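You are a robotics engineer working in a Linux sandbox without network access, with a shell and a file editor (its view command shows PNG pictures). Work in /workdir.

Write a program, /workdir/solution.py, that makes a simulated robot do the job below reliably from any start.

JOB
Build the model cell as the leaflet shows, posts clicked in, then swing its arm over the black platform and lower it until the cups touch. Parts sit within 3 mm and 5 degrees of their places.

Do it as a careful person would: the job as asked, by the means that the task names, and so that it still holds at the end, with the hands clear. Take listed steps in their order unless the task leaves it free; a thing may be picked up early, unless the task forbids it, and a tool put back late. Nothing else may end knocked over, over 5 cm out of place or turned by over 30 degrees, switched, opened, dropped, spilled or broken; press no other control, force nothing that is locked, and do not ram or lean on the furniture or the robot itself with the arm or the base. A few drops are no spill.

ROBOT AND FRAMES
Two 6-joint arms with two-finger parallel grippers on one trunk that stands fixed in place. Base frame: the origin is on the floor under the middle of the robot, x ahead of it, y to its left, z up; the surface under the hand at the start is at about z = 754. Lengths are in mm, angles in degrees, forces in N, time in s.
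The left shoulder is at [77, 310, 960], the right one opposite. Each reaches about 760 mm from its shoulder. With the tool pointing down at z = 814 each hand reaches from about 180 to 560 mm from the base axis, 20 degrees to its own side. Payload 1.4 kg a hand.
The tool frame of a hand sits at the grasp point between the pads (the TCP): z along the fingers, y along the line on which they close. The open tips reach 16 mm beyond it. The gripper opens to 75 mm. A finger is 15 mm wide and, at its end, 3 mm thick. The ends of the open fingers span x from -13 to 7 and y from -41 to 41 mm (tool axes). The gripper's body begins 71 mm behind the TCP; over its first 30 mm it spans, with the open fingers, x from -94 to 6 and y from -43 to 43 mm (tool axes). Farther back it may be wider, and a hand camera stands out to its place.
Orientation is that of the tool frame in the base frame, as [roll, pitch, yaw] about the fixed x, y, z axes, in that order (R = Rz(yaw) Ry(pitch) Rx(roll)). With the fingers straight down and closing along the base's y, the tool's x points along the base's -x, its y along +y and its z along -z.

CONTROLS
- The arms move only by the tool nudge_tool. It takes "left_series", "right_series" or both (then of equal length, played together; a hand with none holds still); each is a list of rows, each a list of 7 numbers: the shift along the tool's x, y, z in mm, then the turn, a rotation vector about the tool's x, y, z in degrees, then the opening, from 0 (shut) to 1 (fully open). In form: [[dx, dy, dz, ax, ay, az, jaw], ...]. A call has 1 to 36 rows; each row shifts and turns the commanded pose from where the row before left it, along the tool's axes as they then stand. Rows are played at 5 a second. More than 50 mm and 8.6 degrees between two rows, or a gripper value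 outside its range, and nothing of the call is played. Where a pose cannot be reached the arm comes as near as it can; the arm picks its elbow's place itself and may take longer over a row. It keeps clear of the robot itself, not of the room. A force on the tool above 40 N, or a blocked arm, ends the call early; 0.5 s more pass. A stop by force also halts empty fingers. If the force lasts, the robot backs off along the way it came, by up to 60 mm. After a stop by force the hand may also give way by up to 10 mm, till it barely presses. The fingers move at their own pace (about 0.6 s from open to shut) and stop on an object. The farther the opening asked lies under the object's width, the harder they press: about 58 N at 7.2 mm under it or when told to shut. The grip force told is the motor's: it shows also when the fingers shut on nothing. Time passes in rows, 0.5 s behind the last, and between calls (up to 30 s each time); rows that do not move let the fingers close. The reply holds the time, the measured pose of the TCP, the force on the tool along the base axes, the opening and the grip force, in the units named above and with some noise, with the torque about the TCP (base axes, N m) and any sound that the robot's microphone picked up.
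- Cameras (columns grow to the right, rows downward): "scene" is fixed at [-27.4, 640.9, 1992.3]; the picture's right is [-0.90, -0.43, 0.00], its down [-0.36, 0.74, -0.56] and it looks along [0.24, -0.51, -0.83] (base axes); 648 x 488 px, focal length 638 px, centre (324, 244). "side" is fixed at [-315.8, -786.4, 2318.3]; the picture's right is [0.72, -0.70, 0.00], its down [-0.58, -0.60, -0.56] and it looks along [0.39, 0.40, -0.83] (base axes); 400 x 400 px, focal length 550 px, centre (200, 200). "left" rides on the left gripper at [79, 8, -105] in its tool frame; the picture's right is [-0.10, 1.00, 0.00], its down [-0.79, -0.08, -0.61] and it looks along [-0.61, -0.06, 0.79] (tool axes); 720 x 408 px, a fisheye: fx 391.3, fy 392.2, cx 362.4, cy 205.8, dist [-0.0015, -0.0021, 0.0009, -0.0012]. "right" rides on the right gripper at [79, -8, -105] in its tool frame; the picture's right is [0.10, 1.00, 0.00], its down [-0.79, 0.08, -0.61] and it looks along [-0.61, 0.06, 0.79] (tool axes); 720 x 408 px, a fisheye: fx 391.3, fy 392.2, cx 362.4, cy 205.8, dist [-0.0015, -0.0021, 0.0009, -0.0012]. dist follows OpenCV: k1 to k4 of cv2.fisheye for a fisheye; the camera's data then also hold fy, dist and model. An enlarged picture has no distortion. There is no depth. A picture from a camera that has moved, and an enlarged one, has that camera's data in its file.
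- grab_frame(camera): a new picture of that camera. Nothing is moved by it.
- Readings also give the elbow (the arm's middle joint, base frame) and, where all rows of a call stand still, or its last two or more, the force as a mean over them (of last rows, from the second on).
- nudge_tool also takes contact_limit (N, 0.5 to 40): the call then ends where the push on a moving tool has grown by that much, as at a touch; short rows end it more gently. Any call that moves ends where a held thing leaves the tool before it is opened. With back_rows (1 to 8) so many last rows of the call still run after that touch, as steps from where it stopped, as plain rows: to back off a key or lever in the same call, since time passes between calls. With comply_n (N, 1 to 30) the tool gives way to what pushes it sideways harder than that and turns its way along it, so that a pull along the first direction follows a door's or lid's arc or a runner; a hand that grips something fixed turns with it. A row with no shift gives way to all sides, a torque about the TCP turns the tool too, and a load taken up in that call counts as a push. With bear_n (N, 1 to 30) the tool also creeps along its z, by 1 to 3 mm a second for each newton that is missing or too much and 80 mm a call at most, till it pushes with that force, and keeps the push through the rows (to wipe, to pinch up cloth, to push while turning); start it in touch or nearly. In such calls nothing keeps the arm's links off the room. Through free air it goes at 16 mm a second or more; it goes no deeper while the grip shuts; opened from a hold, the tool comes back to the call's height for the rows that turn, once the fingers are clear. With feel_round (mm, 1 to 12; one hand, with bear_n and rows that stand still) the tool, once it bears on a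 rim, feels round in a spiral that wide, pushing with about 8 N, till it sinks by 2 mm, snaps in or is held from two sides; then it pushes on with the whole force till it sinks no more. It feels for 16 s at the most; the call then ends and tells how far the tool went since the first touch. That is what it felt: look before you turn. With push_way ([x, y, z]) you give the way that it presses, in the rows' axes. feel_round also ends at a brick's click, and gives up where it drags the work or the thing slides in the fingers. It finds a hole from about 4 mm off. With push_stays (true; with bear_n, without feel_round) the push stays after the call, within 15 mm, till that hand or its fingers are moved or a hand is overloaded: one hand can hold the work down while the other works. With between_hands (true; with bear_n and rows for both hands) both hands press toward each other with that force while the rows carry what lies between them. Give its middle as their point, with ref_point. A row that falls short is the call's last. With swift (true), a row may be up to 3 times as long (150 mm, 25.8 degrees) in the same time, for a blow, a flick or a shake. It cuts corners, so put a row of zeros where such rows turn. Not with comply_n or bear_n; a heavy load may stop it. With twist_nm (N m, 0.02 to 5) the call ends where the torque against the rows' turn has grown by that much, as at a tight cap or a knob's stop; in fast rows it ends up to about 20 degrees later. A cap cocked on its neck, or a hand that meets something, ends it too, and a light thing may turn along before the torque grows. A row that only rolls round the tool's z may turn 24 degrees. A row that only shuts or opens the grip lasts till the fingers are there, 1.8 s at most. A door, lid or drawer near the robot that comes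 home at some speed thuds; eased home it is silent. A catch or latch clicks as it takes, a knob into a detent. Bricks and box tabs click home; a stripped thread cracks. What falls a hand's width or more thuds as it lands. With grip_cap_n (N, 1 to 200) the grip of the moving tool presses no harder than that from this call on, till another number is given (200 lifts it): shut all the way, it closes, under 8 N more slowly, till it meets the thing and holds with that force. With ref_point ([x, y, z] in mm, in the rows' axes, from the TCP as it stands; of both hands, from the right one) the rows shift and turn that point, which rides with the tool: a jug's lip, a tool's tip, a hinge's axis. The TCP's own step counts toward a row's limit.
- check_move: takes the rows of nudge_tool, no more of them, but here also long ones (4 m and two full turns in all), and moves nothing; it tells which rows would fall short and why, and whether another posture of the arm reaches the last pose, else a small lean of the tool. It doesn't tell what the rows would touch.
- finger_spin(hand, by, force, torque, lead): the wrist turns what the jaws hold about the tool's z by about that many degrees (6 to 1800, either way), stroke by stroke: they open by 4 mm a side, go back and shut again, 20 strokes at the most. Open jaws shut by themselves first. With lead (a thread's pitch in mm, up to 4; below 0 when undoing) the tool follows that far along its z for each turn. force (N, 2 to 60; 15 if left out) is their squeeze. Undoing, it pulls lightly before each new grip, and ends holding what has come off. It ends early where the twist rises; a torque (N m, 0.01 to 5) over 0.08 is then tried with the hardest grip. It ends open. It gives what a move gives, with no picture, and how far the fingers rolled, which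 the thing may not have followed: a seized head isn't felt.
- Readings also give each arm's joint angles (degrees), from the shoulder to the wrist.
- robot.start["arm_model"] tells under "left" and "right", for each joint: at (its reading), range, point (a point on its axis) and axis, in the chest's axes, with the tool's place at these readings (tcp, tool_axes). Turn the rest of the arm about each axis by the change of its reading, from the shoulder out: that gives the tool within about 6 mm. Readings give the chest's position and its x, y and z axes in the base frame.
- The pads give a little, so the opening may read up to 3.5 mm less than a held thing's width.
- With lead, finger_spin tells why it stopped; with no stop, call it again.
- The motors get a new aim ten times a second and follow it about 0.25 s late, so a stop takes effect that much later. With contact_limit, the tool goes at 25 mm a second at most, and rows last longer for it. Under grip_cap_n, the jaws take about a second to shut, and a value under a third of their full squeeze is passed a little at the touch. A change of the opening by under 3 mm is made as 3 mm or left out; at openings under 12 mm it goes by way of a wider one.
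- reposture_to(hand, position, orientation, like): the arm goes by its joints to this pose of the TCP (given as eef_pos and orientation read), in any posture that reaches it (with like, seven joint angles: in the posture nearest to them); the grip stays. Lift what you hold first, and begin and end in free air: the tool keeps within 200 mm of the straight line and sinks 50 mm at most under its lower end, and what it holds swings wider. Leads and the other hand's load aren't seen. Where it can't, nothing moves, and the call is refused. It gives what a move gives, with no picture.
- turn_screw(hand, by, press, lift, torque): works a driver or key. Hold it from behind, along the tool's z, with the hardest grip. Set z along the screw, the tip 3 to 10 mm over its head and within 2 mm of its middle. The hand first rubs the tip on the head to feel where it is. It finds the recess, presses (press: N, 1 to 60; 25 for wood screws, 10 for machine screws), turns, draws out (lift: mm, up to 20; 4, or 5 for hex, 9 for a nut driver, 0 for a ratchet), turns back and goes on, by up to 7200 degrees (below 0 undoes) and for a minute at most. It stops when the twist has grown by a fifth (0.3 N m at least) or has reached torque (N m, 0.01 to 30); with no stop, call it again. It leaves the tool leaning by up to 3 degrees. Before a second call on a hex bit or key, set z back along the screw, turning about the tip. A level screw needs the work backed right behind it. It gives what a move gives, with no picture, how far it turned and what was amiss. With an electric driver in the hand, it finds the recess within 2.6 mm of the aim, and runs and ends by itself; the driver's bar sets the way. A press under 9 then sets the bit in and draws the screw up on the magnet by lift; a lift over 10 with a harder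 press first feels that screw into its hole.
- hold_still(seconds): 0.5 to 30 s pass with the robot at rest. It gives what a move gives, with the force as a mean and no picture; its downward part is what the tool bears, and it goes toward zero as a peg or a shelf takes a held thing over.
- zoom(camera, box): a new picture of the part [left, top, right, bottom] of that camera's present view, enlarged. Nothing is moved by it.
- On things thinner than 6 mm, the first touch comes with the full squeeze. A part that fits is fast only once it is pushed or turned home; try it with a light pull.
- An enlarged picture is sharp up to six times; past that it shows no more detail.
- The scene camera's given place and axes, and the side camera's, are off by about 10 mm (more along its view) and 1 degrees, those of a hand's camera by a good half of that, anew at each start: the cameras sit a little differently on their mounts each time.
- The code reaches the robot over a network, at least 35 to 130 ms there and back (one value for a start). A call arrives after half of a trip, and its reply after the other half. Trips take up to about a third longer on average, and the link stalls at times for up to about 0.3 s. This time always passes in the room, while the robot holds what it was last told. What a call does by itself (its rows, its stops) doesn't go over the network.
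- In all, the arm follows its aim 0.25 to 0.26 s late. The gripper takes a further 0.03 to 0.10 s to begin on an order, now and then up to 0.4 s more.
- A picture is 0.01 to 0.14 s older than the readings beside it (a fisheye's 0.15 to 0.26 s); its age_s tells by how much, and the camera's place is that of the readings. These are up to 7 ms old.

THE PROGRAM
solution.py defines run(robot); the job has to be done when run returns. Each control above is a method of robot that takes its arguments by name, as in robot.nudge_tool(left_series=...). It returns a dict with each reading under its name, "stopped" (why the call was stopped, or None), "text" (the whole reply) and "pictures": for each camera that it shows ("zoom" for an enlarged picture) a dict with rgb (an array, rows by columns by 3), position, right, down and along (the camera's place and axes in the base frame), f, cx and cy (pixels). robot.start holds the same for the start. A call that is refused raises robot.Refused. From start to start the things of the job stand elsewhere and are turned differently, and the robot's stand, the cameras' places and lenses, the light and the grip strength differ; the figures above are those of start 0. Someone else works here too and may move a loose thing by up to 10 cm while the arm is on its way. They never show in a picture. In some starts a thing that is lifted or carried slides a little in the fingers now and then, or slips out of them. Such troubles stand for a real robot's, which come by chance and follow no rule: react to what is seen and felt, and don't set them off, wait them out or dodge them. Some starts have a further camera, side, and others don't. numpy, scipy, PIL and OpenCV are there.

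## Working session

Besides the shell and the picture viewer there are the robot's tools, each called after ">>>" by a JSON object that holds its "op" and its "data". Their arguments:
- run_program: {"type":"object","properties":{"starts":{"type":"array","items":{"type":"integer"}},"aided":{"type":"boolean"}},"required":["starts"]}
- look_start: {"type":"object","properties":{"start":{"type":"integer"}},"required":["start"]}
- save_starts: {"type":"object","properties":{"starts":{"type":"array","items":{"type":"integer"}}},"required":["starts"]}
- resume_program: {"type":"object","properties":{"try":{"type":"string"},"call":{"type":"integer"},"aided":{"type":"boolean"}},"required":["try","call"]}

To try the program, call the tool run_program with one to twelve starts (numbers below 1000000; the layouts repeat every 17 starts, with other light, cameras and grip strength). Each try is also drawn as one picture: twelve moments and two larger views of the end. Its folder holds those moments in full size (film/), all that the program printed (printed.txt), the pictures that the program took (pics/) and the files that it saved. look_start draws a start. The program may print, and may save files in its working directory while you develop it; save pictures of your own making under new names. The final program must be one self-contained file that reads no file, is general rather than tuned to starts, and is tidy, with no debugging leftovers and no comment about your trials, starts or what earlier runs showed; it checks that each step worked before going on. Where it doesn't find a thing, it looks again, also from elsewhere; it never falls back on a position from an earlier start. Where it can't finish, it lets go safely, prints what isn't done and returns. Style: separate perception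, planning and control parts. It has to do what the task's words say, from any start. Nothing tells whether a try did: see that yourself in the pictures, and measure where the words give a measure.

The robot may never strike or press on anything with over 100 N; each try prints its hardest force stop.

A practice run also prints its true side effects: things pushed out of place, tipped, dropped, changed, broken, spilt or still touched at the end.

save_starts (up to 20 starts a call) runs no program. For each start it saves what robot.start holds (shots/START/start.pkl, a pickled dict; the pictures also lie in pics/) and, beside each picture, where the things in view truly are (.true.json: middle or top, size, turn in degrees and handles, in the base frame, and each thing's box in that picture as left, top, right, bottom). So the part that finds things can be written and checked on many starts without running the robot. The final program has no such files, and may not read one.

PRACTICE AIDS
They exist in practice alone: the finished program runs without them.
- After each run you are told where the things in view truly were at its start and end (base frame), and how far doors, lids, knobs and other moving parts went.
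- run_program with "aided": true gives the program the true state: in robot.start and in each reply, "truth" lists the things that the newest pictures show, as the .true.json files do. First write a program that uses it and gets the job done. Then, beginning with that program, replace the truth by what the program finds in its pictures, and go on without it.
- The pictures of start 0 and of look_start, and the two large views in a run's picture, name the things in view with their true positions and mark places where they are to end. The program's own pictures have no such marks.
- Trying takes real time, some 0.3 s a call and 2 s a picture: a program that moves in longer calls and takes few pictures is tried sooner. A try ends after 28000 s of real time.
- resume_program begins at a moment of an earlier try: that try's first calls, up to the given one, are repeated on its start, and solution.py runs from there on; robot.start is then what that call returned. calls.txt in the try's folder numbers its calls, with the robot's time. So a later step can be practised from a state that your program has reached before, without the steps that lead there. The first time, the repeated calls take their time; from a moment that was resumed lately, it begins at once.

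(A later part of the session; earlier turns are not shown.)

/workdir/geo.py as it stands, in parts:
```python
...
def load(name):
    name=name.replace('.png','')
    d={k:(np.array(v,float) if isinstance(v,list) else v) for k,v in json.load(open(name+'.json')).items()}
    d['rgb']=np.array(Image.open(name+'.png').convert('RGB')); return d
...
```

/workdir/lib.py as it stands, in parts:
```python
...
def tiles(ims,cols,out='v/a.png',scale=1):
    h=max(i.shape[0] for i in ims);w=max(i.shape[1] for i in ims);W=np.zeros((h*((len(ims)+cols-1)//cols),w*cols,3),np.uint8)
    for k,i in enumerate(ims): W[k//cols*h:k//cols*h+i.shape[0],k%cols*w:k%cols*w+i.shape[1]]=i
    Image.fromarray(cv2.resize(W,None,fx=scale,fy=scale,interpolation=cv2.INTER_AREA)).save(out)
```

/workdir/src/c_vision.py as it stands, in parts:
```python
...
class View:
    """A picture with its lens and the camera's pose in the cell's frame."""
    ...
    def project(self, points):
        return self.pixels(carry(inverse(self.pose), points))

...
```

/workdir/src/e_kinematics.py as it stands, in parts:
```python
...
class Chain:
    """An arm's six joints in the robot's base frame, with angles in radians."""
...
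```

```bash
cd /workdir && cat src/c_vision.py
```

```text
# ---------------------------------------------------------------------------------------------
# Perception: pictures, colours and the fitting of outlines
# ---------------------------------------------------------------------------------------------

GAMMA = 2.0


class Colours:
    """Soft colour classes of an array of RGB values, given how bright the table is."""

    def __init__(self, rgb, table_brightness):
        self.rgb = rgb
        logs = np.log(rgb + 4)
        self.warm = logs[..., 0] - logs[..., 1]
        self.golden = logs[..., 1] - logs[..., 2]
        self.light = rgb.max(-1) / table_brightness

    @property
    def red(self):
        return ramp(self.warm - 0.5 * np.maximum(self.golden, 0), 0.42, 0.62) * ramp(self.light, 0.15, 0.25)

    @property
    def yellow(self):
        return ramp(self.golden, 0.31, 0.41) * ramp(self.warm, 0.75, 0.6) * ramp(self.light, 0.2, 0.3)

    @property
    def black(self):
        return ramp(self.light, 0.75, 0.55) * ramp(self.warm, 0.55, 0.4) * ramp(self.golden, 0.4, 0.3)

    @property
    def white(self):
        return ramp(self.light, 0.7, 0.9) * ramp(self.warm, 0.35, 0.25) * ramp(self.golden, 0.3, 0.2)


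def red_inside(inner, outer):
    return inner.red * (1 - outer.red) * (1 - outer.yellow)


def red_top(inner, outer):
    return inner.red * ramp(outer.warm, 0.3, 0.5) * ramp(outer.rgb[..., 0] / (inner.rgb[..., 0] + 1), 0.9, 0.8)


def dark_on_table(inner, outer):
    return (1 - outer.red) * (1 - outer.yellow) * ramp(inner.rgb[..., 1] / (outer.rgb[..., 1] + 1), 0.8, 0.6)


def dark_on_red(inner, outer):
    return outer.red * ramp(inner.rgb[..., 0] / (outer.rgb[..., 0] + 1), 0.75, 0.6) * (1 - inner.yellow)


def yellow_inside(inner, outer):
    return inner.yellow * (1 - outer.yellow)


def black_inside(inner, outer):
    return inner.black * ramp(inner.light / (outer.light + 0.01), 0.8, 0.6)


class View:
    """A picture with its lens and the camera's pose in the cell's frame."""

    def __init__(self, picture):
        self.linear = cv2.GaussianBlur((picture["rgb"].astype(np.float32) / 255) ** GAMMA, (0, 0), 0.6)
        self.rgb = 255 * self.linear ** (1 / GAMMA)
        self.size = vec(*self.rgb.shape[1::-1])
        self.focal = vec(picture["f"], picture.get("fy", picture["f"]))
        self.centre = vec(picture["cx"], picture["cy"])
        self.fisheye = picture["dist"] if picture.get("model") == "fisheye" else None
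        u, _, vt = np.linalg.svd(np.stack([picture["right"], picture["down"], picture["along"]], 1))
        self.told_pose = frame(picture["position"], u @ vt)
        self.pose = self.told_pose
        self.hidden = np.zeros(self.rgb.shape[:2], np.uint8)

    @cached_property
    def table_brightness(self):
        sample = Colours(self.rgb[::4, ::4], 1.0)
        beige = (sample.golden > 0.07) & (sample.golden < 0.3) & (abs(sample.warm) < 0.25) & (sample.light > 70)
        if beige.mean() > 0.03:
            return float(np.median(sample.light[beige]))
        return float(np.percentile(sample.light, 75))

    @cached_property
    def colours(self):
        return Colours(self.rgb, self.table_brightness)

    def pixels(self, points):
        """Where points given in the camera's axes show."""
        if self.fisheye is None:
            scale = 1 / np.maximum(points[..., 2], 1e-3)
        else:
            radius = np.hypot(points[..., 0], points[..., 1]) + 1e-9
            angle = np.minimum(np.arctan2(radius, points[..., 2]), 1.5)
            scale = angle * np.polyval([*self.fisheye[::-1], 1], angle * angle) / radius
        return points[..., :2] * scale[..., None] * self.focal + self.centre

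    def project(self, points):
        return self.pixels(carry(inverse(self.pose), points))

    def shows(self, pixels, margin=3):
        inside = np.all((pixels > margin) & (pixels < self.size - margin), -1)
        column, row = np.moveaxis(np.clip(pixels, 0, self.size - 1).astype(int), -1, 0)
        return inside & (self.hidden[row, column] == 0)

    def sample(self, image, pixels):
        """Values of an image of this view's size at an array of pixels, rows by columns by 2."""
        pixels = (pixels - 0.5).astype(np.float32)
        return cv2.remap(image, pixels[..., 0], pixels[..., 1], cv2.INTER_LINEAR, borderMode=cv2.BORDER_REPLICATE)


# Points on an outline, the outline's direction there, a direction out of the body, and the colours expected.
Edge = namedtuple("Edge", "points along outward cue")
Fit = namedtuple("Fit", "x information share count")


def straight_edge(start, end, outward, cue, spacing):
    count = max(int(norm(end - start) / spacing), 1)
    points = start + (np.arange(count)[:, None] + 0.5) / count * (end - start)
    return Edge(points, np.tile(unit(end - start), (count, 1)), np.tile(outward, (count, 1)), cue)


def round_edge(middle, radius, cue, count):
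    outward = ring(1, 0, count)
    return Edge(middle + radius * outward, np.cross(UP, outward), outward, cue)


def part_of(edge, keep):
    return Edge(edge.points[keep], edge.along[keep], edge.outward[keep], edge.cue)


def silhouette(bodies, eye, cue, spacing):
    """The outline of some convex bodies (arrays of corners) as seen from the eye."""
    forward = unit(np.vstack(bodies).mean(0) - eye)
    across = np.linalg.svd(forward[None])[2][1:]

    def flat(points):
        return (1000 * ((points - eye) @ across.T) / ((points - eye) @ forward)[:, None]).astype(np.float32)

    hulls = [body[cv2.convexHull(flat(body), returnPoints=False)[:, 0]] for body in bodies]
    edges = []
    for hull in hulls:
        steps = np.roll(hull, -1, 0) - hull
        ends = np.cumsum(np.linalg.norm(steps, axis=1))
        marks = np.arange(spacing / 2, ends[-1], spacing)
        side = np.searchsorted(ends, marks)
        along = unit(steps[side])
        points = hull[side] + steps[side] - (ends[side] - marks)[:, None] * along
        outward = unit(np.cross(along, points - eye))
        outward *= np.sign(np.sum(outward * (points - hull.mean(0)), 1))[:, None]
        free = np.ones(len(points), bool)
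        for other in (flat(h) for h in hulls if h is not hull):
            free &= [cv2.pointPolygonTest(other, tuple(p), False) < 0 for p in flat(points + 0.5 * outward).tolist()]
        edges.append(part_of(Edge(points, along, outward, cue), free))
    return edges


def unblocked(edge, eye, rods, margin=1.5):
    """The part of an edge that no rod (start, end, radius) hides from the eye."""
    if not rods or not len(edge.points):
        return edge
    keep = np.ones(len(edge.points), bool)
    for start, end, radius in rods:
        beads = np.linspace(start, end, int(norm(end - start) / (0.6 * radius)) + 2)
        keep &= gap_to_rods(beads, edge.points, eye[None]).min(0) > radius + margin
    return part_of(edge, keep)


def match_edge(view, edge, to_camera, reach):
    """Looks up to reach pixels to both sides of an edge's points for the step in colour that it should show.

    Returns the points that were found, their pixels and normals, and how many were looked for.
    """
    local = carry(to_camera, edge.points)
    pixels = view.pixels(local)
    seen = view.shows(pixels, 4) & (local[:, 2] > 20)
    edge, pixels = part_of(edge, seen), pixels[seen]
    if not len(pixels):
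        return edge.points, pixels, pixels, 0
    along = unit(view.pixels(carry(to_camera, edge.points + 0.1 * edge.along)) - pixels)
    normal = along[:, ::-1] * (1, -1)
    normal *= np.sign(np.sum(normal * (view.pixels(carry(to_camera, edge.points + 0.1 * edge.outward)) - pixels), 1))[:, None]
    offsets = np.arange(-reach - 3, reach + 3.01, 0.5)
    line = pixels[:, None] + offsets[:, None] * normal[:, None]
    linear = sum(view.sample(view.linear, line + k * along[:, None]) for k in (-1, 0, 1)) / 3
    profile = 255 * linear ** (1 / GAMMA)
    inner, outer = (Colours(part, view.table_brightness) for part in (profile[:, 2:-10], profile[:, 10:-2]))
    jump = np.linalg.norm(linear[:, 8:-4] - linear[:, 4:-8], axis=-1) / (view.table_brightness / 255) ** GAMMA
    score = edge.cue(inner, outer) * jump * view.shows(line[:, 6:-6], 2)
    best = np.argmax(score * (1 - 0.6 * (offsets[6:-6] / reach) ** 2), 1)
    rows = np.arange(len(best))
    window = linear[rows[:, None], best[:, None] + np.arange(1, 12)]
    change = unit(window[:, 7] - window[:, 3])
    slope = np.sum(np.diff(window, axis=1) * change[:, None], -1)
    weight = np.maximum(slope - 0.35 * slope[:, 3:7].max(1, keepdims=True), 1e-9)
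    offset = offsets[best + 6] + weight @ (np.arange(-4.5, 5) * 0.5) / weight.sum(1)
    found = score[rows, best] > 0.04
    return edge.points[found], (pixels + offset[:, None] * normal)[found], normal[found], len(pixels)


def fit_outline(views, outline, placed, prior, reaches, start=None, noise=1.0):
    """Finds the values x for which a body's outline lies best on the views' edges.

    placed(x, view) is the body's pose in the camera's axes, outline(eye) its edges as seen from
    a point in its own axes, and prior the information with which x is held to zero.
    """
    x = np.zeros(len(prior)) if start is None else np.array(start, float)
    deltas = np.minimum(1e-3 / np.sqrt(np.diag(prior)), 1e-2)
    for reach in reaches:
        matches, sought = [], 0
        for view in views:
            to_camera = placed(x, view)
            found = [match_edge(view, edge, to_camera, reach) for edge in outline(inverse(to_camera)[:3, 3])]
            matches.append((view, *(np.concatenate([f[k] for f in found]) for k in range(3))))
            sought += sum(f[3] for f in found)

        def misses(values):
            return np.concatenate([np.sum((view.pixels(carry(placed(values, view), points)) - pixels) * normals, 1)
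                                   for view, points, pixels, normals in matches])

        miss = misses(x)
        slopes = np.stack([(misses(x + step) - miss) / delta for step, delta in zip(np.diag(deltas), deltas)], 1)
        step = np.zeros_like(x)
        for scale in np.geomspace(reach / 2, max(reach / 8, 0.5), 8):
            weights = 1 / (1 + ((miss + slopes @ step) / scale) ** 2) ** 1.5 / max(noise, scale) ** 2
            information = slopes.T @ (slopes * weights[:, None])
            step = -np.linalg.solve(information + prior, slopes.T @ (weights * miss) + prior @ x)
        x = x + step
    count = int(np.sum(abs(misses(x)) < 1.2))
    return Fit(x, information, count / max(sought, 1), count)


def rectangle_sides(x0, x1, y0, y1, eye):
    """Each side as start, end, outward direction, and how far outside it the eye is for its height."""
    corners = [vec(x0, y0, 0), vec(x1, y0, 0), vec(x1, y1, 0), vec(x0, y1, 0)]
    for start, end in zip(corners, corners[1:] + corners[:1]):
        along = unit(end - start)
        outward = np.cross(along, UP)
        yield start + 4 * along, end - 4 * along, outward, (eye - start) @ outward / eye[2]


def plate_outline(eye, rods=(), covered=False, filled=()):
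    """The plate's edges, the turret's black foot, the disc unless it is covered, and the empty holes."""
    edges = []
    for start, end, outward, slant in rectangle_sides(*PLATE, eye):
        if slant < 0:
            edges.append(straight_edge(start, end, outward, red_inside, 5))
        elif slant > 0.2:
            edges.append(straight_edge(start, end, outward, red_top, 7))
            edges.append(straight_edge(start + TABLE_Z * UP, end + TABLE_Z * UP, outward, dark_on_table, 7))
    for start, end, outward, slant in rectangle_sides(-FOOT_HALF, FOOT_HALF, -FOOT_HALF, FOOT_HALF, eye):
        height = UP * (FOOT_Z if slant < 0 else 0)
        edges.append(straight_edge(start + height, end + height, outward, dark_on_red, 3))
    if not covered:
        edges.append(round_edge(DISC, DISC_RADIUS, dark_on_red, 48))
    edges += [round_edge(hole, HOLE_RADIUS, dark_on_red, 12) for k, hole in enumerate(HOLES) if k not in filled]
    return [unblocked(edge, eye, rods) for edge in edges]


def finger_outline(width):
    """The edges of both fingers, in the tool's axes."""
    lines = [(FINGER_TIP, UP, 0.6), (FINGER_OUTER, vec(0, 1, 0), 2), (FINGER_INNER, vec(0, -1, 0), 2)]
    edges = []
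    for (line, outward, spacing), mirror in product(lines, (vec(1, 1, 1), vec(1, -1, 1))):
        corners = (np.array(line) + vec(0, width / 2, 0)) * mirror
        for start, end in zip(corners, corners[1:]):
            trim = 0.1 * (end - start)
            edges.append(straight_edge(start + trim, end - trim, outward * mirror, black_inside, spacing))
    return edges


def find_mount(view, told_mount):
    """The camera's true pose on the hand, from the open fingers in its picture, or None."""
    edges = finger_outline(JAW_SPAN)
    fits = [fit_outline([view], lambda eye: edges, lambda x, _: inverse(nudged(told_mount, x)),
                        spread(0.007, 0.007, 0.007, 6, 6, 6), (36, 24, 12, 6, 3, 3), np.r_[0, 0, 0, shift])
            for shift in (vec(0, 0, 0), 10 * told_mount[:3, 2], -10 * told_mount[:3, 2], vec(0, 8, 0), vec(0, -8, 0))]
    best = max(fits, key=lambda fit: fit.count)
    return nudged(told_mount, best.x) if best.share > 0.55 else None


def hide_hand(view, mount, width):
    """Marks the pixels that the hand itself covers."""
    finger = np.array([*FINGER_TIP, *FINGER_OUTER, vec(9, 25, -72), *FINGER_INNER[1:], vec(-95, 4, -50), vec(-95, 25, -72)])
    finger += vec(0, width / 2, 0)
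    pad = np.array([*FINGER_TIP, *FINGER_OUTER[:2], *FINGER_INNER[1:3]]) + vec(0, width / 2, 0)
    blade = finger[[3, 4, 5, 7, 8, 9, 10, 11]]
    rail = box_corners((-94, 9), (-62, 62), (-95, -62))
    for body in (pad, blade, pad * (1, -1, 1), blade * (1, -1, 1), rail):
        lines = np.concatenate([np.linspace(a, b, 8) for a, b in product(body, body)])
        local = carry(inverse(mount), lines)
        flat = (local[:, :2] / np.maximum(local[:, 2:], 5)).astype(np.float32)
        hull = local[cv2.convexHull(flat, returnPoints=False)[:, 0]]
        rim = np.concatenate([np.linspace(a, b, 12) for a, b in zip(hull, np.roll(hull, -1, 0))])
        cv2.fillPoly(view.hidden, [np.round(np.clip(view.pixels(rim), -3000, 3000)).astype(np.int32)], 1)
    grow = 2 * int(view.focal[0] / 130) + 1
    view.hidden = cv2.dilate(view.hidden, np.ones((grow, grow), np.uint8))
```

```bash
cd /workdir && cat src/e_kinematics.py lib.py geo.py dev.py t7.py
```

```text
# ---------------------------------------------------------------------------------------------
# The arms: kinematics, and their calibration from pictures of the plate
# ---------------------------------------------------------------------------------------------

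Posture = namedtuple("Posture", "tool axes points")


class Chain:
    """An arm's six joints in the robot's base frame, with angles in radians."""

    def __init__(self, model, chest):
        joints = [k for k, (low, high) in enumerate(model["range"]) if high > low]
        self.home = np.array(model["at"])[joints] * DEG
        self.limits = np.array(model["range"])[joints].T * DEG
        self.axes = unit(np.array(model["axis"], float)[joints])
        self.points = np.array(model["point"])[joints] + chest
        u, _, vt = np.linalg.svd(np.array(model["tool_axes"]).T)
        self.tool = frame(np.array(model["tcp"]) + chest, u @ vt)

    def posture(self, angles):
        rotation, shift, axes, points = np.eye(3), np.zeros(3), [], []
        for axis, point, angle in zip(self.axes, self.points, angles - self.home):
            axes.append(rotation @ axis)
            points.append(rotation @ point + shift)
            rotation = rotation @ turn(axis * angle)
            shift = points[-1] - rotation @ point
        return Posture(frame(shift, rotation) @ self.tool, np.array(axes), np.array(points))

    def solve(self, tool, near):
        """The angles, found from a posture near them, that give this tool pose, or None."""
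        angles = np.array(near, float)
        scale = vec(200, 200, 200, 1, 1, 1)
        for _ in range(25):
            posture = self.posture(angles)
            miss = step_between(posture.tool, tool) * scale
            if norm(miss) < 0.01:
                return angles
            slopes = joint_slopes(posture.axes, posture.points, posture.tool[:3, 3]) * scale[:, None]
            step = np.linalg.solve(slopes.T @ slopes + 4 * np.eye(6), slopes.T @ miss)
            angles = np.clip(angles + step * min(1, 0.5 / norm(step)), self.limits[0] - 0.2, self.limits[1] + 0.2)
        return None


def joint_slopes(axes, points, origin):
    """How a frame at the origin turns and shifts for each joint's turn, 6 by 6."""
    return np.vstack([axes.T, np.cross(axes, origin - points).T])


class Calibration:
    """Tells where the tool truly is in the cell's frame, from the angles that the motors read.

    Its values are the pose of the arm's foot, each joint's zero, the sag of three joints under the
    arm's weight, and a last correction of the camera's mount.
    """

    SIGMAS = np.r_[[0.8 * DEG] * 3, [10] * 3, [2.5 * DEG] * 6, [0.3 * DEG] * 3, [0.3 * DEG] * 3, [0.7] * 3]
    PLAY = np.diag(np.r_[[0.12 * DEG] * 3, [0.6] * 3] ** 2)

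    def __init__(self, chain, base, mount):
        self.chain, self.first_base, self.mount = chain, base, mount
        self.values = np.zeros(len(self.SIGMAS))
        self.covariance = np.diag(self.SIGMAS ** 2)
        self.sightings = []

    @property
    def base(self):
        foot = frame(self.chain.points[0])
        return nudged(self.first_base @ foot, self.values[:6]) @ inverse(foot)

    def loads(self, angles):
        """The torques of the arm's weight on the shoulder, the elbow and the wrist, in N m."""
        tool, axes, points = self.chain.posture(angles)
        middles = np.array([points[1:3].mean(0), points[2:4].mean(0), carry(tool, (-40, 0, -140))])
        moments = np.cross(middles[None] - points[1:4, None], -UP) * vec(0.012, 0.010, 0.015)[:, None]
        return np.sum(axes[1:4] * np.sum(moments * np.triu(np.ones((3, 3)))[..., None], 1), 1)

    def bend(self, angles):
        return self.values[6:12] + np.r_[0, self.values[12:15] * self.loads(angles), 0, 0]

    def posture(self, angles):
        """The true posture in the cell's frame."""
        tool, axes, points = self.chain.posture(angles + self.bend(angles))
        base = self.base
        return Posture(base @ tool, axes @ base[:3, :3].T, carry(base, points))

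    def solve(self, tool, near):
        """The angles that the motors read when the tool truly has this pose, or None."""
        true = self.chain.solve(inverse(self.base) @ tool, near)
        return None if true is None else true - self.bend(true - self.bend(true))

    def camera(self, angles):
        """The camera's pose, and its slopes with respect to the values."""
        tool, axes, points = self.posture(angles)
        pose = tool @ nudged(self.mount, self.values[15:])
        joints = joint_slopes(axes, points, pose[:3, 3])
        foot = np.hstack([joint_slopes(np.eye(3), points[0], pose[:3, 3]), np.eye(6)[:, 3:]])
        return pose, np.hstack([foot, joints, joints[:, 1:4] * self.loads(angles), np.kron(np.eye(2), tool[:3, :3])])

    def expected_camera(self, angles):
        """The camera's pose and its covariance."""
        pose, slopes = self.camera(angles)
        return pose, slopes @ self.covariance @ slopes.T + self.PLAY

    def learn(self, angles, camera, information):
        """Takes in a camera pose that was seen; it replaces an earlier one from much the same posture."""
        weight = np.linalg.solve(np.eye(6) + information @ self.PLAY, information)
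        self.sightings = [s for s in self.sightings if np.abs(s[0] - angles).max() > 3 * DEG] + [(angles, camera, weight)]
        for _ in range(3 if len(self.sightings) < 4 else 1):
            normal, pull = np.diag(self.SIGMAS ** -2), -self.values / self.SIGMAS ** 2
            for at, seen, weight in self.sightings:
                pose, slopes = self.camera(at)
                normal += slopes.T @ weight @ slopes
                pull += slopes.T @ weight @ step_between(pose, seen)
            self.covariance = np.linalg.inv(normal)
            self.values = self.values + self.covariance @ pull


import glob,pickle,json
exec(''.join(open(f).read() for f in sorted(glob.glob('/workdir/src/[a-y]_*.py'))))
from geo import load
from PIL import Image
np.set_printoptions(precision=2,suppress=True,linewidth=200)
def overlay(view,edges,to_camera,reach=3,scale=2,im=None):
    if im is None:
        im=cv2.resize(np.clip(view.rgb*(1-.3*(view.hidden[...,None]>0)),0,255).astype(np.uint8),None,fx=scale,fy=scale,interpolation=cv2.INTER_CUBIC)
    for e in edges:
        l=carry(to_camera,e.points); px=view.pixels(l)
        for p in px[view.shows(px)&(l[:,2]>0)]: cv2.circle(im,tuple(np.round((p*scale-.5)*8).astype(int).tolist()),8,(0,255,0),-1,cv2.LINE_AA,3)
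        P,q,n,_=match_edge(view,e,to_camera,reach)
        d=np.linalg.norm(view.pixels(carry(to_camera,P))-q,axis=1)
        for p,dd in zip(q,d): cv2.circle(im,tuple(np.round((p*scale-.5)*8).astype(int).tolist()),8,(0,255,255) if dd<.6 else (255,0,255),-1,cv2.LINE_AA,3)
    return im
def tiles(ims,cols,out='v/a.png',scale=1):
    h=max(i.shape[0] for i in ims);w=max(i.shape[1] for i in ims);W=np.zeros((h*((len(ims)+cols-1)//cols),w*cols,3),np.uint8)
    for k,i in enumerate(ims): W[k//cols*h:k//cols*h+i.shape[0],k%cols*w:k%cols*w+i.shape[1]]=i
    Image.fromarray(cv2.resize(W,None,fx=scale,fy=scale,interpolation=cv2.INTER_AREA)).save(out)
import numpy as np, json, cv2
from PIL import Image
def load(name):
    name=name.replace('.png','')
    d={k:(np.array(v,float) if isinstance(v,list) else v) for k,v in json.load(open(name+'.json')).items()}
    d['rgb']=np.array(Image.open(name+'.png').convert('RGB')); return d
def camR(c):
    R=np.stack([c['right'],c['down'],c['along']],1); u,_,v=np.linalg.svd(R); return u@v
def project(c,P,R=None,t=None):
    R=camR(c) if R is None else R; t=c['position'] if t is None else t
    d=(np.asarray(P,float)-t)@R
    if c.get('model')=='fisheye':
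        r=np.hypot(d[...,0],d[...,1])+1e-12; th=np.arctan2(r,d[...,2]); k=c['dist']; t2=th*th
        s=th*(1+t2*(k[0]+t2*(k[1]+t2*(k[2]+t2*k[3]))))/r
    else: s=1/np.maximum(d[...,2],1e-6)
    return np.stack([c['f']*d[...,0]*s+c['cx'],c.get('fy',c['f'])*d[...,1]*s+c['cy']],-1)
def rectify(c,x0,x1,y0,y1,z,res,R=None,t=None):
    X,Y=np.meshgrid(np.arange(x1,x0,-res),np.arange(y1,y0,-res),indexing='ij')
    uv=project(c,np.stack([X,Y,np.full_like(X,z)],-1),R,t).astype(np.float32)
    return cv2.remap(c['rgb'],uv[...,0]-.5,uv[...,1]-.5,cv2.INTER_CUBIC)
import numpy as np, json, pickle
from scipy.spatial.transform import Rotation as Rot
def Rof(rpy): return Rot.from_euler('xyz',rpy,degrees=True).as_matrix()
def toolR(yaw=0,tilt=0):
    """fingers down; yaw = heading of the camera's look (deg), tilt = lean outwards"""
    return Rot.from_euler('z',yaw,degrees=True).as_matrix()@Rot.from_euler('y',-tilt,degrees=True).as_matrix()@np.diag([-1.,1,-1])
class Arm:
    def __init__(s,robot,side):
        s.r=robot; s.side=side; s.last=robot.start; s.jaw=1.0
        s.p=np.array(s.last[side+'_eef_pos'],float); s.R=Rof(s.last[side+'_orientation'])
    def meas(s): return np.array(s.last[s.side+'_eef_pos'],float),Rof(s.last[s.side+'_orientation'])
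    def rows(s,p,R,step=30,ang=7):
        p=np.array(p,float); rv=Rot.from_matrix(s.R.T@R).as_rotvec()
        n=int(max(1,np.ceil(np.linalg.norm(p-s.p)/step),np.ceil(np.degrees(np.linalg.norm(rv))/ang)))
        out=[];Rc=s.R.copy();d=(p-s.p)/n
        for i in range(n):
            out.append([*map(float,Rc.T@d),*map(float,np.degrees(rv/n)),s.jaw]); Rc=Rc@Rot.from_rotvec(rv/n).as_matrix()
        s.p=p;s.R=R.copy(); return out
    def go(s,p,R=None,step=30,still=0,verbose=True,**kw):
        if R is None: R=s.R
        rows=s.rows(p,R,step)+[[0,0,0,0,0,0,s.jaw]]*still
        for i in range(0,len(rows),36):
            s.last=s.r.nudge_tool(**{s.side+'_series':rows[i:i+36]},**kw)
        pm,Rm=s.meas()
        if verbose: print(s.side,'cmd',np.round(s.p,1),'err',np.round(pm-s.p,1),np.round(Rot.from_matrix(Rm@s.R.T).as_rotvec(degrees=True),1),'F',s.last[s.side+'_force'],'q',s.last[s.side+'_joint angles'],'w',s.last[s.side+'_grip_width'],s.last['stopped'],list(s.last['pictures']))
        return s.last
def proj(p,P):
    d=np.asarray(P,float)-p['position']; return np.array([d@p['right'],d@p['down']])/(d@p['along'])*p['f']+[p['cx'],p['cy']]
def zoomat(robot,cam,P,half):
    p=robot.start['pictures'][cam]; u=proj(p,P); s=np.linalg.norm(proj(p,np.array(P)+p['right']*half)-u)
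    H,W=p['rgb'].shape[:2]
    a=s*H/W
    u=np.clip(u,[s,a],[W-s,H-a])
    return robot.zoom(camera=cam,box=[int(u[0]-s),int(u[1]-a),int(u[0]+s),int(u[1]+a)])
from lib import *
import time
rods=model_arm_rods(70,35); ims=[]
for run in ('006_start1','006_start9','006_start14'):
    D=pickle.load(open(f'runs/{run}/log.pkl','rb')); d=pickle.load(open(f'shots/{run[9:]}/start.pkl','rb'))
    for side in ('left','right'):
        ch=Chain(d['arm_model'][side],vec(0,0,960)); v=View(d['pictures'][side])
        m0=inverse(ch.tool)@v.told_pose; m=find_mount(v,m0)
        cal=Calibration(ch,frame(-D['pv']+[5,-6,0]),m); q=ch.home; E=[];t0=time.time()
        for e in D['log']:
            if e['side']!=side: continue
            v=View(e['r']['pictures'][side]); q=ch.solve(v.told_pose@inverse(m0),q); hide_hand(v,m,75)
            g,C=cal.expected_camera(q); big=np.sqrt(np.trace(C[:3,:3]))>.02
            f=fit_outline([v],lambda eye:plate_outline(eye,rods),lambda x,v:inverse(nudged(g,x)),np.linalg.inv(C*2),(45,30,15,7,3,3) if big else (12,6,3,3))
            v.pose=nudged(g,f.x); cal.learn(q,v.pose,f.information)
            tcp=(v.pose@inverse(m))[:3,3]-(g@inverse(m))[:3,3]; E.append(np.r_[f.x[:3]/DEG,tcp,f.share])
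            if len(E)==3 and len(ims)<2: ims.append(overlay(v,plate_outline(v.pose[:3,3],rods),inverse(v.pose),scale=1))
        E=np.array(E); val=cal.values/np.where(cal.SIGMAS<.1,DEG,1)
        print(run,side,'first',np.linalg.norm(E[:6,3:6],axis=1),'rest rms',np.sqrt((E[6:,:6]**2).mean(0)),'minshare',E[:,6].min().round(2),round(time.time()-t0,1)); print('   ',val)
tiles(ims,2)
```

View /workdir/start0/pics/000_scene.png

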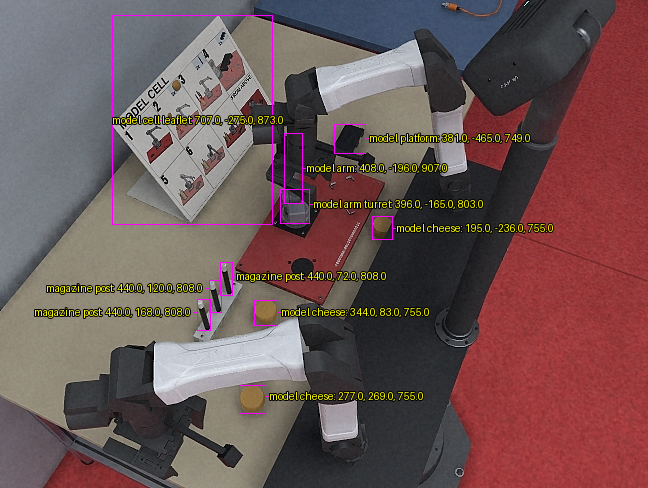

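```bash
cd /workdir && ls shots/0 shots/0/pics && cat shots/0/pics/000_scene.true.json | head -c 3500; echo; cat mont.py; python3 mont.py v/a.png 4 0.75 shots/{0,1,2,3,4,5,6,7,8,9,10,11}/pics/000_scene.png
```

```text
shots/0:
pics
start.pkl

shots/0/pics:
000_left.json
000_left.png
000_left.true.json
000_right.json
000_right.png
000_right.true.json
000_scene.json
000_scene.png
000_scene.true.json
000_side.json
000_side.png
000_side.true.json
{"time_s": 0.0, "things": [{"name": "model platform", "centre": [381.0, -465.0, 749.0], "size": [54.0, 96.0, 18.0], "yaw": -178.0, "tilt": 0, "foot_top_z": [740.0, 758.0], "box": [334, 124, 365, 153]}, {"name": "model cheese", "centre": [195.0, -236.0, 755.0], "size": [51.0, 51.0, 30.0], "yaw": -136.0, "tilt": 0, "foot_top_z": [740.0, 770.0], "box": [372, 216, 392, 239]}, {"name": "model cheese", "centre": [277.0, 269.0, 755.0], "size": [51.0, 51.0, 30.0], "yaw": 27.0, "tilt": 0, "foot_top_z": [740.0, 770.0], "box": [239, 385, 265, 413]}, {"name": "model cheese", "centre": [344.0, 83.0, 755.0], "size": [51.0, 51.0, 30.0], "yaw": 153.0, "tilt": 0, "foot_top_z": [740.0, 770.0], "box": [254, 300, 277, 325]}, {"name": "magazine post", "centre": [440.0, 168.0, 808.0], "size": [12.0, 12.0, 127.0], "yaw": -90.0, "tilt": 0, "foot_top_z": [744.0, 871.0], "box": [197, 299, 210, 330]}, {"name": "magazine post", "centre": [440.0, 120.0, 808.0], "size": [12.0, 12.0, 127.0], "yaw": -90.0, "tilt": 0, "foot_top_z": [744.0, 871.0], "box": [209, 280, 221, 312]}, {"name": "magazine post", "centre": [440.0, 72.0, 808.0], "size": [12.0, 12.0, 127.0], "yaw": -90.0, "tilt": 0, "foot_top_z": [744.0, 871.0], "box": [220, 262, 232, 295]}, {"name": "model arm", "centre": [408.0, -196.0, 907.0], "handles": [[434.0, -237.0, 922.0]], "moves": "turns", "axis": [-0.85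, -0.53, 0.0], "pivot": [402.0, -187.0, 818.0], "now": 35.0, "shut_open": [-6.0, 40.0], "box": [284, 133, 302, 203]}, {"name": "model arm turret", "centre": [396.0, -165.0, 803.0], "moves": "turns", "axis": [0.0, 0.0, 1.0], "pivot": [395.0, -175.0, 754.0], "now": 70.0, "shut_open": [-25.0, 85.0], "box": [280, 189, 309, 223]}, {"name": "model cell leaflet", "centre": [707.0, -275.0, 873.0], "size": [420.0, 193.0, 265.0], "yaw": -93.0, "tilt": 0, "foot_top_z": [740.0, 1005.0], "box": [112, 15, 272, 224]}]}
import sys
from PIL import Image, ImageDraw
out=sys.argv[1]; cols=int(sys.argv[2]); sc=float(sys.argv[3]); fs=sys.argv[4:]
ims=[Image.open(f).convert('RGB') for f in fs]
ims=[i.resize((int(i.width*sc),int(i.height*sc)),Image.LANCZOS) if sc!=1 else i for i in ims]
w=max(i.width for i in ims); h=max(i.height for i in ims)
W=Image.new('RGB',(w*cols,h*((len(ims)+cols-1)//cols)))
for k,im in enumerate(ims):
    W.paste(im,((k%cols)*w,(k//cols)*h))
    ImageDraw.Draw(W).text(((k%cols)*w+3,(k//cols)*h+3),'/'.join(fs[k].split('/')[-3::2]),fill=(0,255,0))
W.save(out)
```

View /workdir/v/a.png

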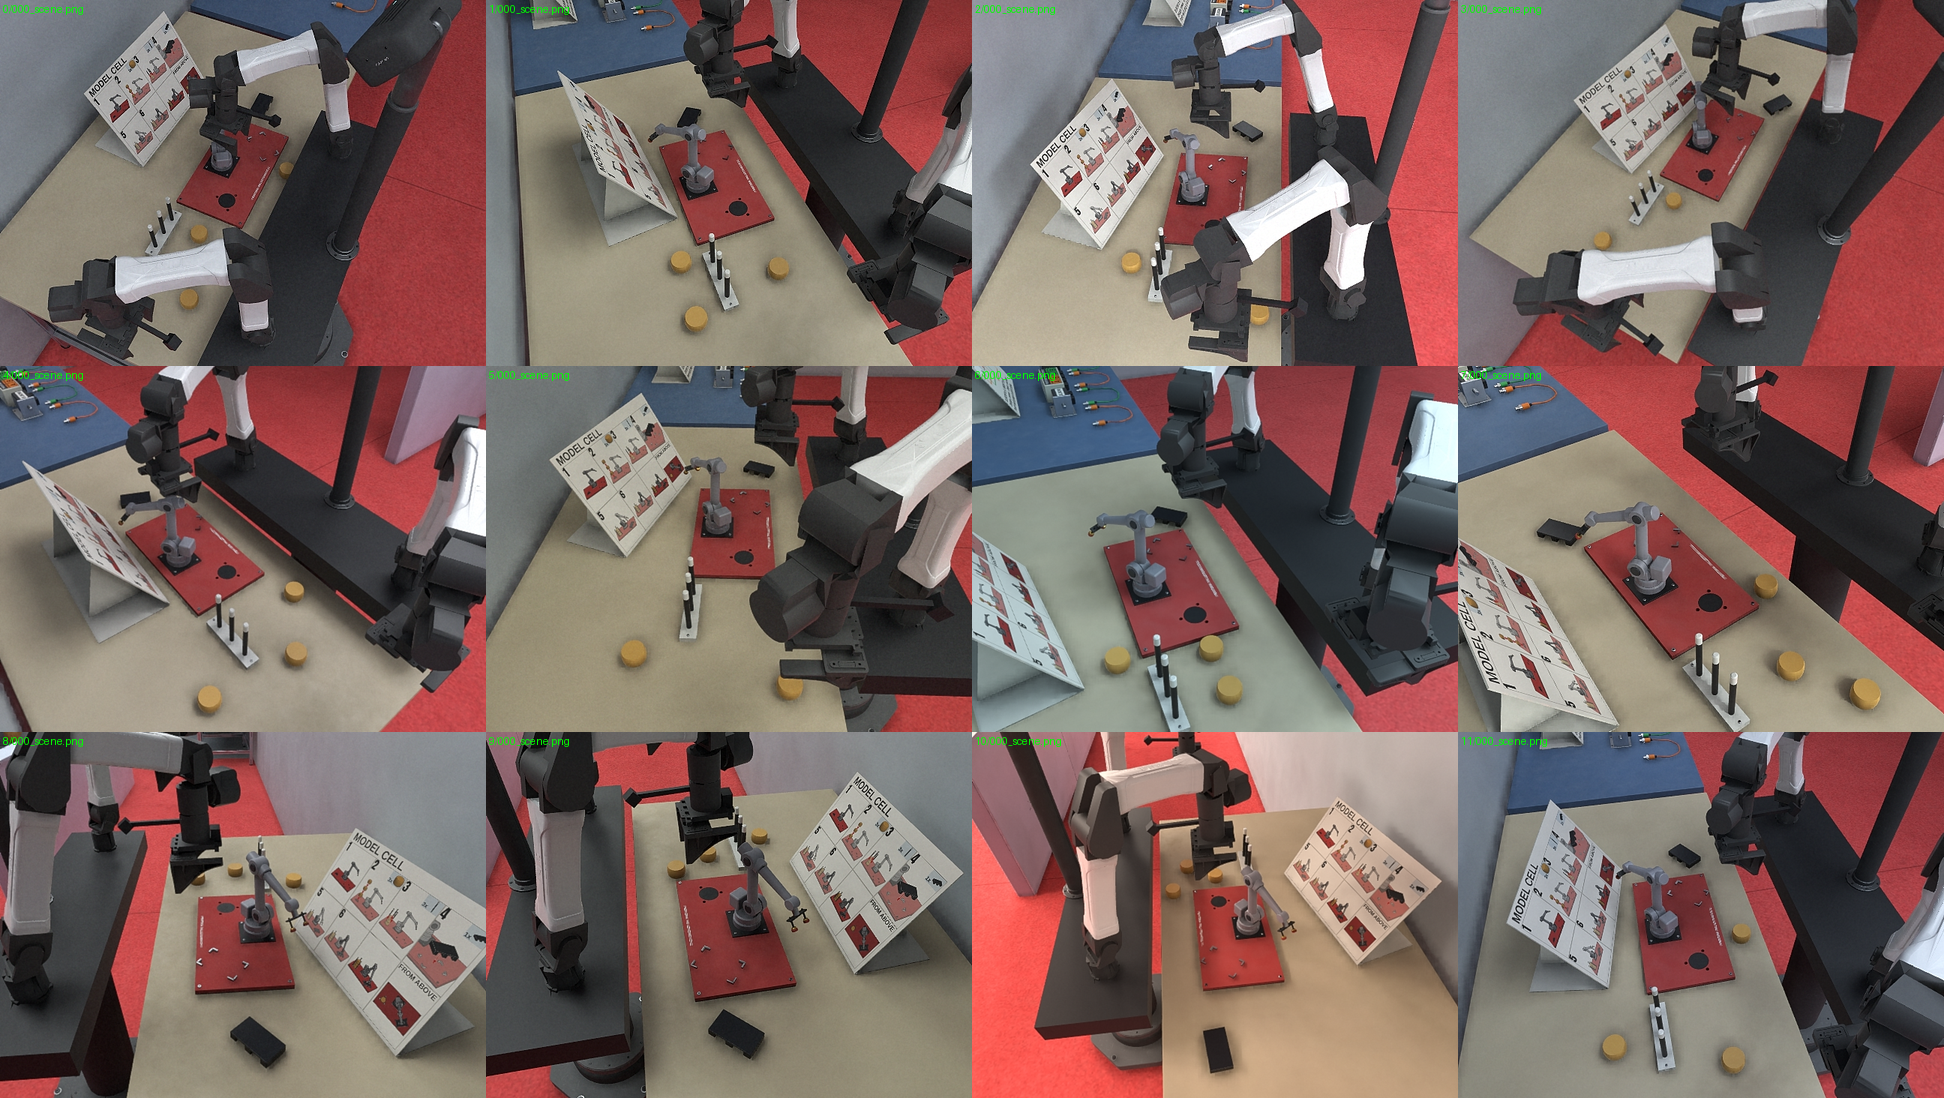

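```bash
cd /workdir && cat > tr.py <<'EOF'
import json,glob,pickle,numpy as np
def truth(s):
    T={}
    for f in glob.glob(f'/workdir/shots/{s}/pics/*.true.json'):
        for t in json.load(open(f))['things']: T[(t['name'],tuple(t['centre']))]=t
    return list(T.values())
if __name__=='__main__':
  for s in range(17):
    T=truth(s); d=pickle.load(open(f'shots/{s}/start.pkl','rb'))
    pv=np.array([t['pivot'] for t in T if t['name']=='model arm turret'][0])
    g=lambda n:[(np.array(t['centre'])-pv)[:2].astype(int).tolist()+([int(t['yaw'])] if n!='model cheese' else []) for t in T if t['name']==n]
    print(s,pv[:2],'ch',g('model cheese'),'pl',g('model platform'),'lf',g('model cell leaflet'),'L',np.round(d['left_eef_pos']),'R',np.round(d['right_eef_pos']),d['chest position'])
EOF
python3 tr.py; python3 mont.py v/a.png 4 0.65 shots/{0,1,2,3,4,5,6,7}/pics/000_{left,right}.png
```

```text
0 [ 395. -175.] ch [[-200, -61], [-118, 444], [-51, 258]] pl [[-14, -290, -178]] lf [[312, -100, -93]] L [ 272.  447. 1008.] R [ 308. -126.  968.] [0.0, -0.0, 960.0]
1 [445. -75.] ch [[-96, 326], [119, 222], [130, 370]] pl [[-67, -295, -37]] lf [[204, -116, -84]] L [252. 475. 967.] R [ 309. -124. 1005.] [0.1, -0.0, 960.1]
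2 [ 445. -125.] ch [[126, 271], [-119, 337], [-209, 390]] pl [[-146, -340, -131]] lf [[264, -3, -103]] L [265. 459. 966.] R [ 349. -188.  968.] [0.1, -0.0, 960.1]
3 [ 445. -175.] ch [[-29, 251], [93, 465], [-69, 490]] pl [[-171, -283, -31]] lf [[222, 1, -98]] L [ 270.  454. 1004.] R [ 336. -206.  968.] [-0.1, -0.1, 960.0]
4 [ 395. -175.] ch [[171, 381], [-46, 418], [-169, 284]] pl [[-37, -316, 65]] lf [[187, -104, -92]] L [278. 445. 966.] R [ 348. -186.  968.] [-0.2, 0.1, 960.0]
5 [445. -75.] ch [[-165, 475], [152, 415], [-205, 182]] pl [[-126, -324, -114]] lf [] L [240. 486. 992.] R [259. -84. 990.] [-0.1, 0.1, 959.9]
6 [445. -25.] ch [[115, 181], [-68, 329], [-73, 223]] pl [[-138, -268, -131]] lf [] L [ 216.  506. 1025.] R [269. -42. 968.] [-0.0, 0.1, 959.9]
7 [495. -75.] ch [[-104, 335], [-200, 154], [-172, 457]] pl [[87, -283, 32]] lf [] L [257. 470. 967.] R [ 256.  -92. 1007.] [-0.1, 0.2, 959.9]
8 [495. -25.] ch [[-160, 297], [-36, 340], [145, 255]] pl [[-33, -331, 40]] lf [[250, -152, -74]] L [228. 501. 992.] R [318. -98. 968.] [-0.1, 0.1, 960.0]
9 [ 445. -125.] ch [[123, 356], [-50, 292], [-149, 235]] pl [[-87, -284, 46]] lf [[288, 25, -87]] L [264. 460. 967.] R [ 310. -122.  993.] [-0.0, -0.0, 959.9]
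10 [ 445. -125.] ch [[-71, 244], [-166, 308], [-220, 187]] pl [[-135, -358, -175]] lf [] L [271. 456. 966.] R [ 306. -130. 1013.] [0.0, -0.2, 960.0]
11 [495. -25.] ch [[-205, 59], [-96, 384], [149, 305]] pl [[-112, -292, 34]] lf [] L [219. 508. 968.] R [272. -30. 967.] [-0.0, -0.1, 960.1]
12 [395. -75.] ch [[21, 448], [-82, 246], [105, 116]] pl [[-13, -305, 140]] lf [[296, -15, -79]] L [ 249.  479. 1015.] R [ 313. -116.  968.] [0.1, 0.1, 960.1]
13 [ 395. -175.] ch [[-79, 255], [-45, 444], [166, 294]] pl [[4, -341, -145]] lf [[251, -99, -76]] L [278. 446. 966.] R [ 347. -190.  968.] [0.0, 0.1, 960.1]
14 [445.  25.] ch [[-203, 171], [142, 402], [-88, 386]] pl [[-108, -304, -87]] lf [] L [ 199.  526. 1033.] R [ 270.  -45. 1006.] [-0.1, -0.1, 960.0]
15 [ 445. -175.] ch [[-191, 307], [108, 216], [-6, 483]] pl [[1, -326, -117]] lf [[257, 73, -90]] L [286. 427. 966.] R [ 362. -284.  967.] [0.1, -0.0, 960.2]
16 [ 445. -175.] ch [[48, 462], [-138, 296], [-135, 411]] pl [[-69, -317, 175]] lf [[215, -44, -102]] L [283. 432. 966.] R [ 287. -169. 1018.] [0.2, 0.1, 960.0]
```

View /workdir/v/a.png

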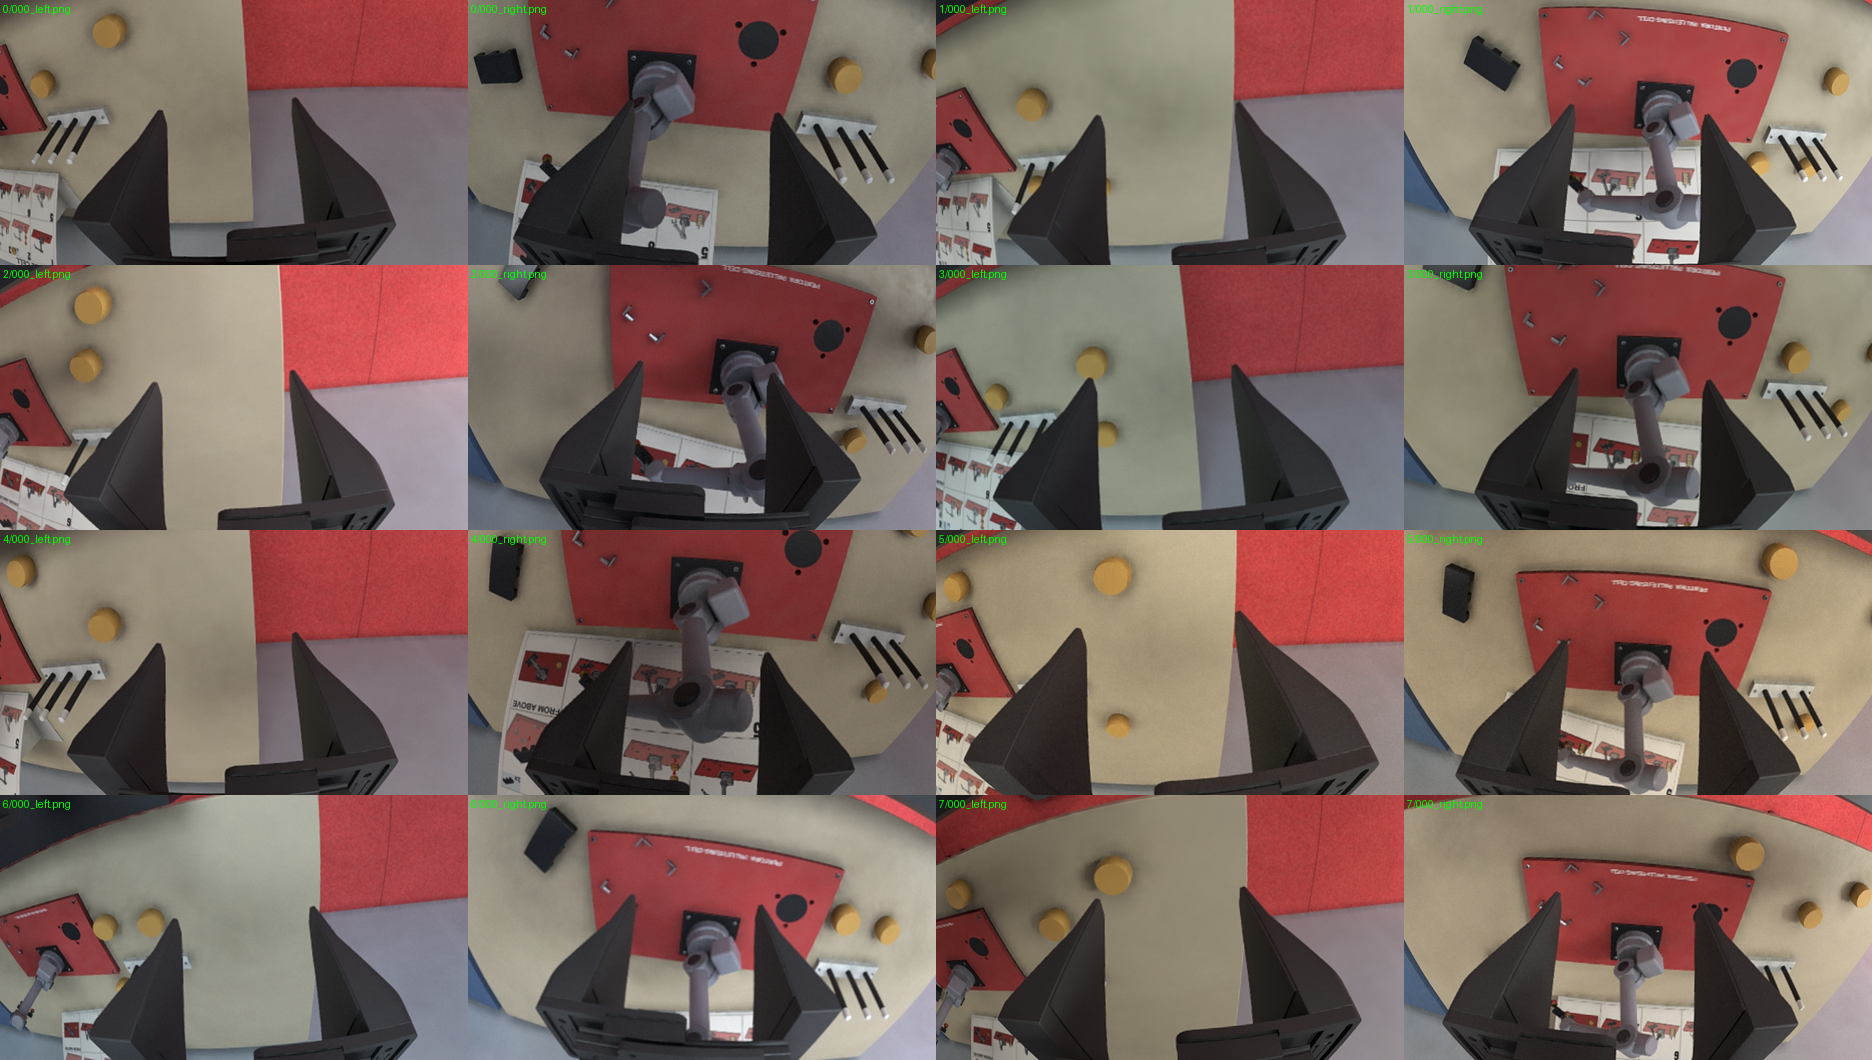

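```bash
cd /workdir && cat > t8.py <<'EOF'
from lib import *
ims=[]
for s in (1,4,7,8,9,2):
    d=pickle.load(open(f'shots/{s}/start.pkl','rb')); v=View(d['pictures']['scene'])
    im=cv2.resize(d['pictures']['scene']['rgb'],None,fx=1.5,fy=1.5,interpolation=cv2.INTER_CUBIC)
    im=np.clip(255*(im/255)**.6,0,255).astype(np.uint8)
    def line(a,b,c):
        p=v.project(np.array([a,b],float))*1.5; cv2.line(im,tuple(p[0].astype(int).tolist()),tuple(p[1].astype(int).tolist()),c,1,cv2.LINE_AA)
    for z,c in ((893,(0,255,0)),(853,(0,255,255))):
        P=[(-100,-380,z),(130,-380,z),(130,380,z),(-100,380,z)]
        for i in range(4): line(P[i],P[(i+1)%4],c)
    line((0,0,893),(0,0,1400),(255,255,0))
    for side in ('left','right'):
        ch=Chain(d['arm_model'][side],vec(0,0,960)); P=list(ch.points)+[ch.tool[:3,3]]
        if s==1: print(np.array(P),ch.axes,ch.limits/DEG,ch.home/DEG)
        for a,b in zip(P,P[1:]): line(a,b,(255,0,255))
    ims.append(im)
tiles(ims,2)
EOF
python3 t8.py
```

```text
[[  60.   300.   919.1]
 [  76.2  311.8  960. ]
 [  92.2  323.5 1223.3]
 [ 295.4  472.1 1207.9]
 [ 327.8  495.8 1134.2]
 [ 295.9  473.  1098.6]
 [ 252.   474.6  967.6]] [[ 0.    0.   -1.  ]
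 [-0.59  0.81  0.  ]
 [-0.59  0.81  0.  ]
 [-0.59  0.81  0.  ]
 [ 0.81  0.59  0.01]
 [-0.   -0.01  1.  ]] [[-148.  -88.    2.  -88.    2. -118.]
 [ 173.  118.  175.   88.  178.  118.]] [-36.18   4.31 102.94  72.28  90.6  -36.01]
[[  60.  -300.   919.1]
 [  77.1 -289.7  960. ]
 [ 139.2 -252.5 1213.9]
 [ 353.9 -124.  1245.3]
 [ 387.7 -103.7 1171.3]
 [ 353.7 -123.9 1136. ]
 [ 309.3 -123.7 1005.2]] [[ 0.    0.    1.  ]
 [-0.51  0.86  0.  ]
 [-0.51  0.86  0.  ]
 [-0.51  0.86  0.  ]
 [-0.86 -0.51  0.  ]
 [-0.    0.   -1.  ]] [[-148.  -88.    2.  -88.    2. -118.]
 [ 173.  118.  175.   88.  178.  118.]] [30.92 15.9  80.7  83.48 89.78 30.81]
```

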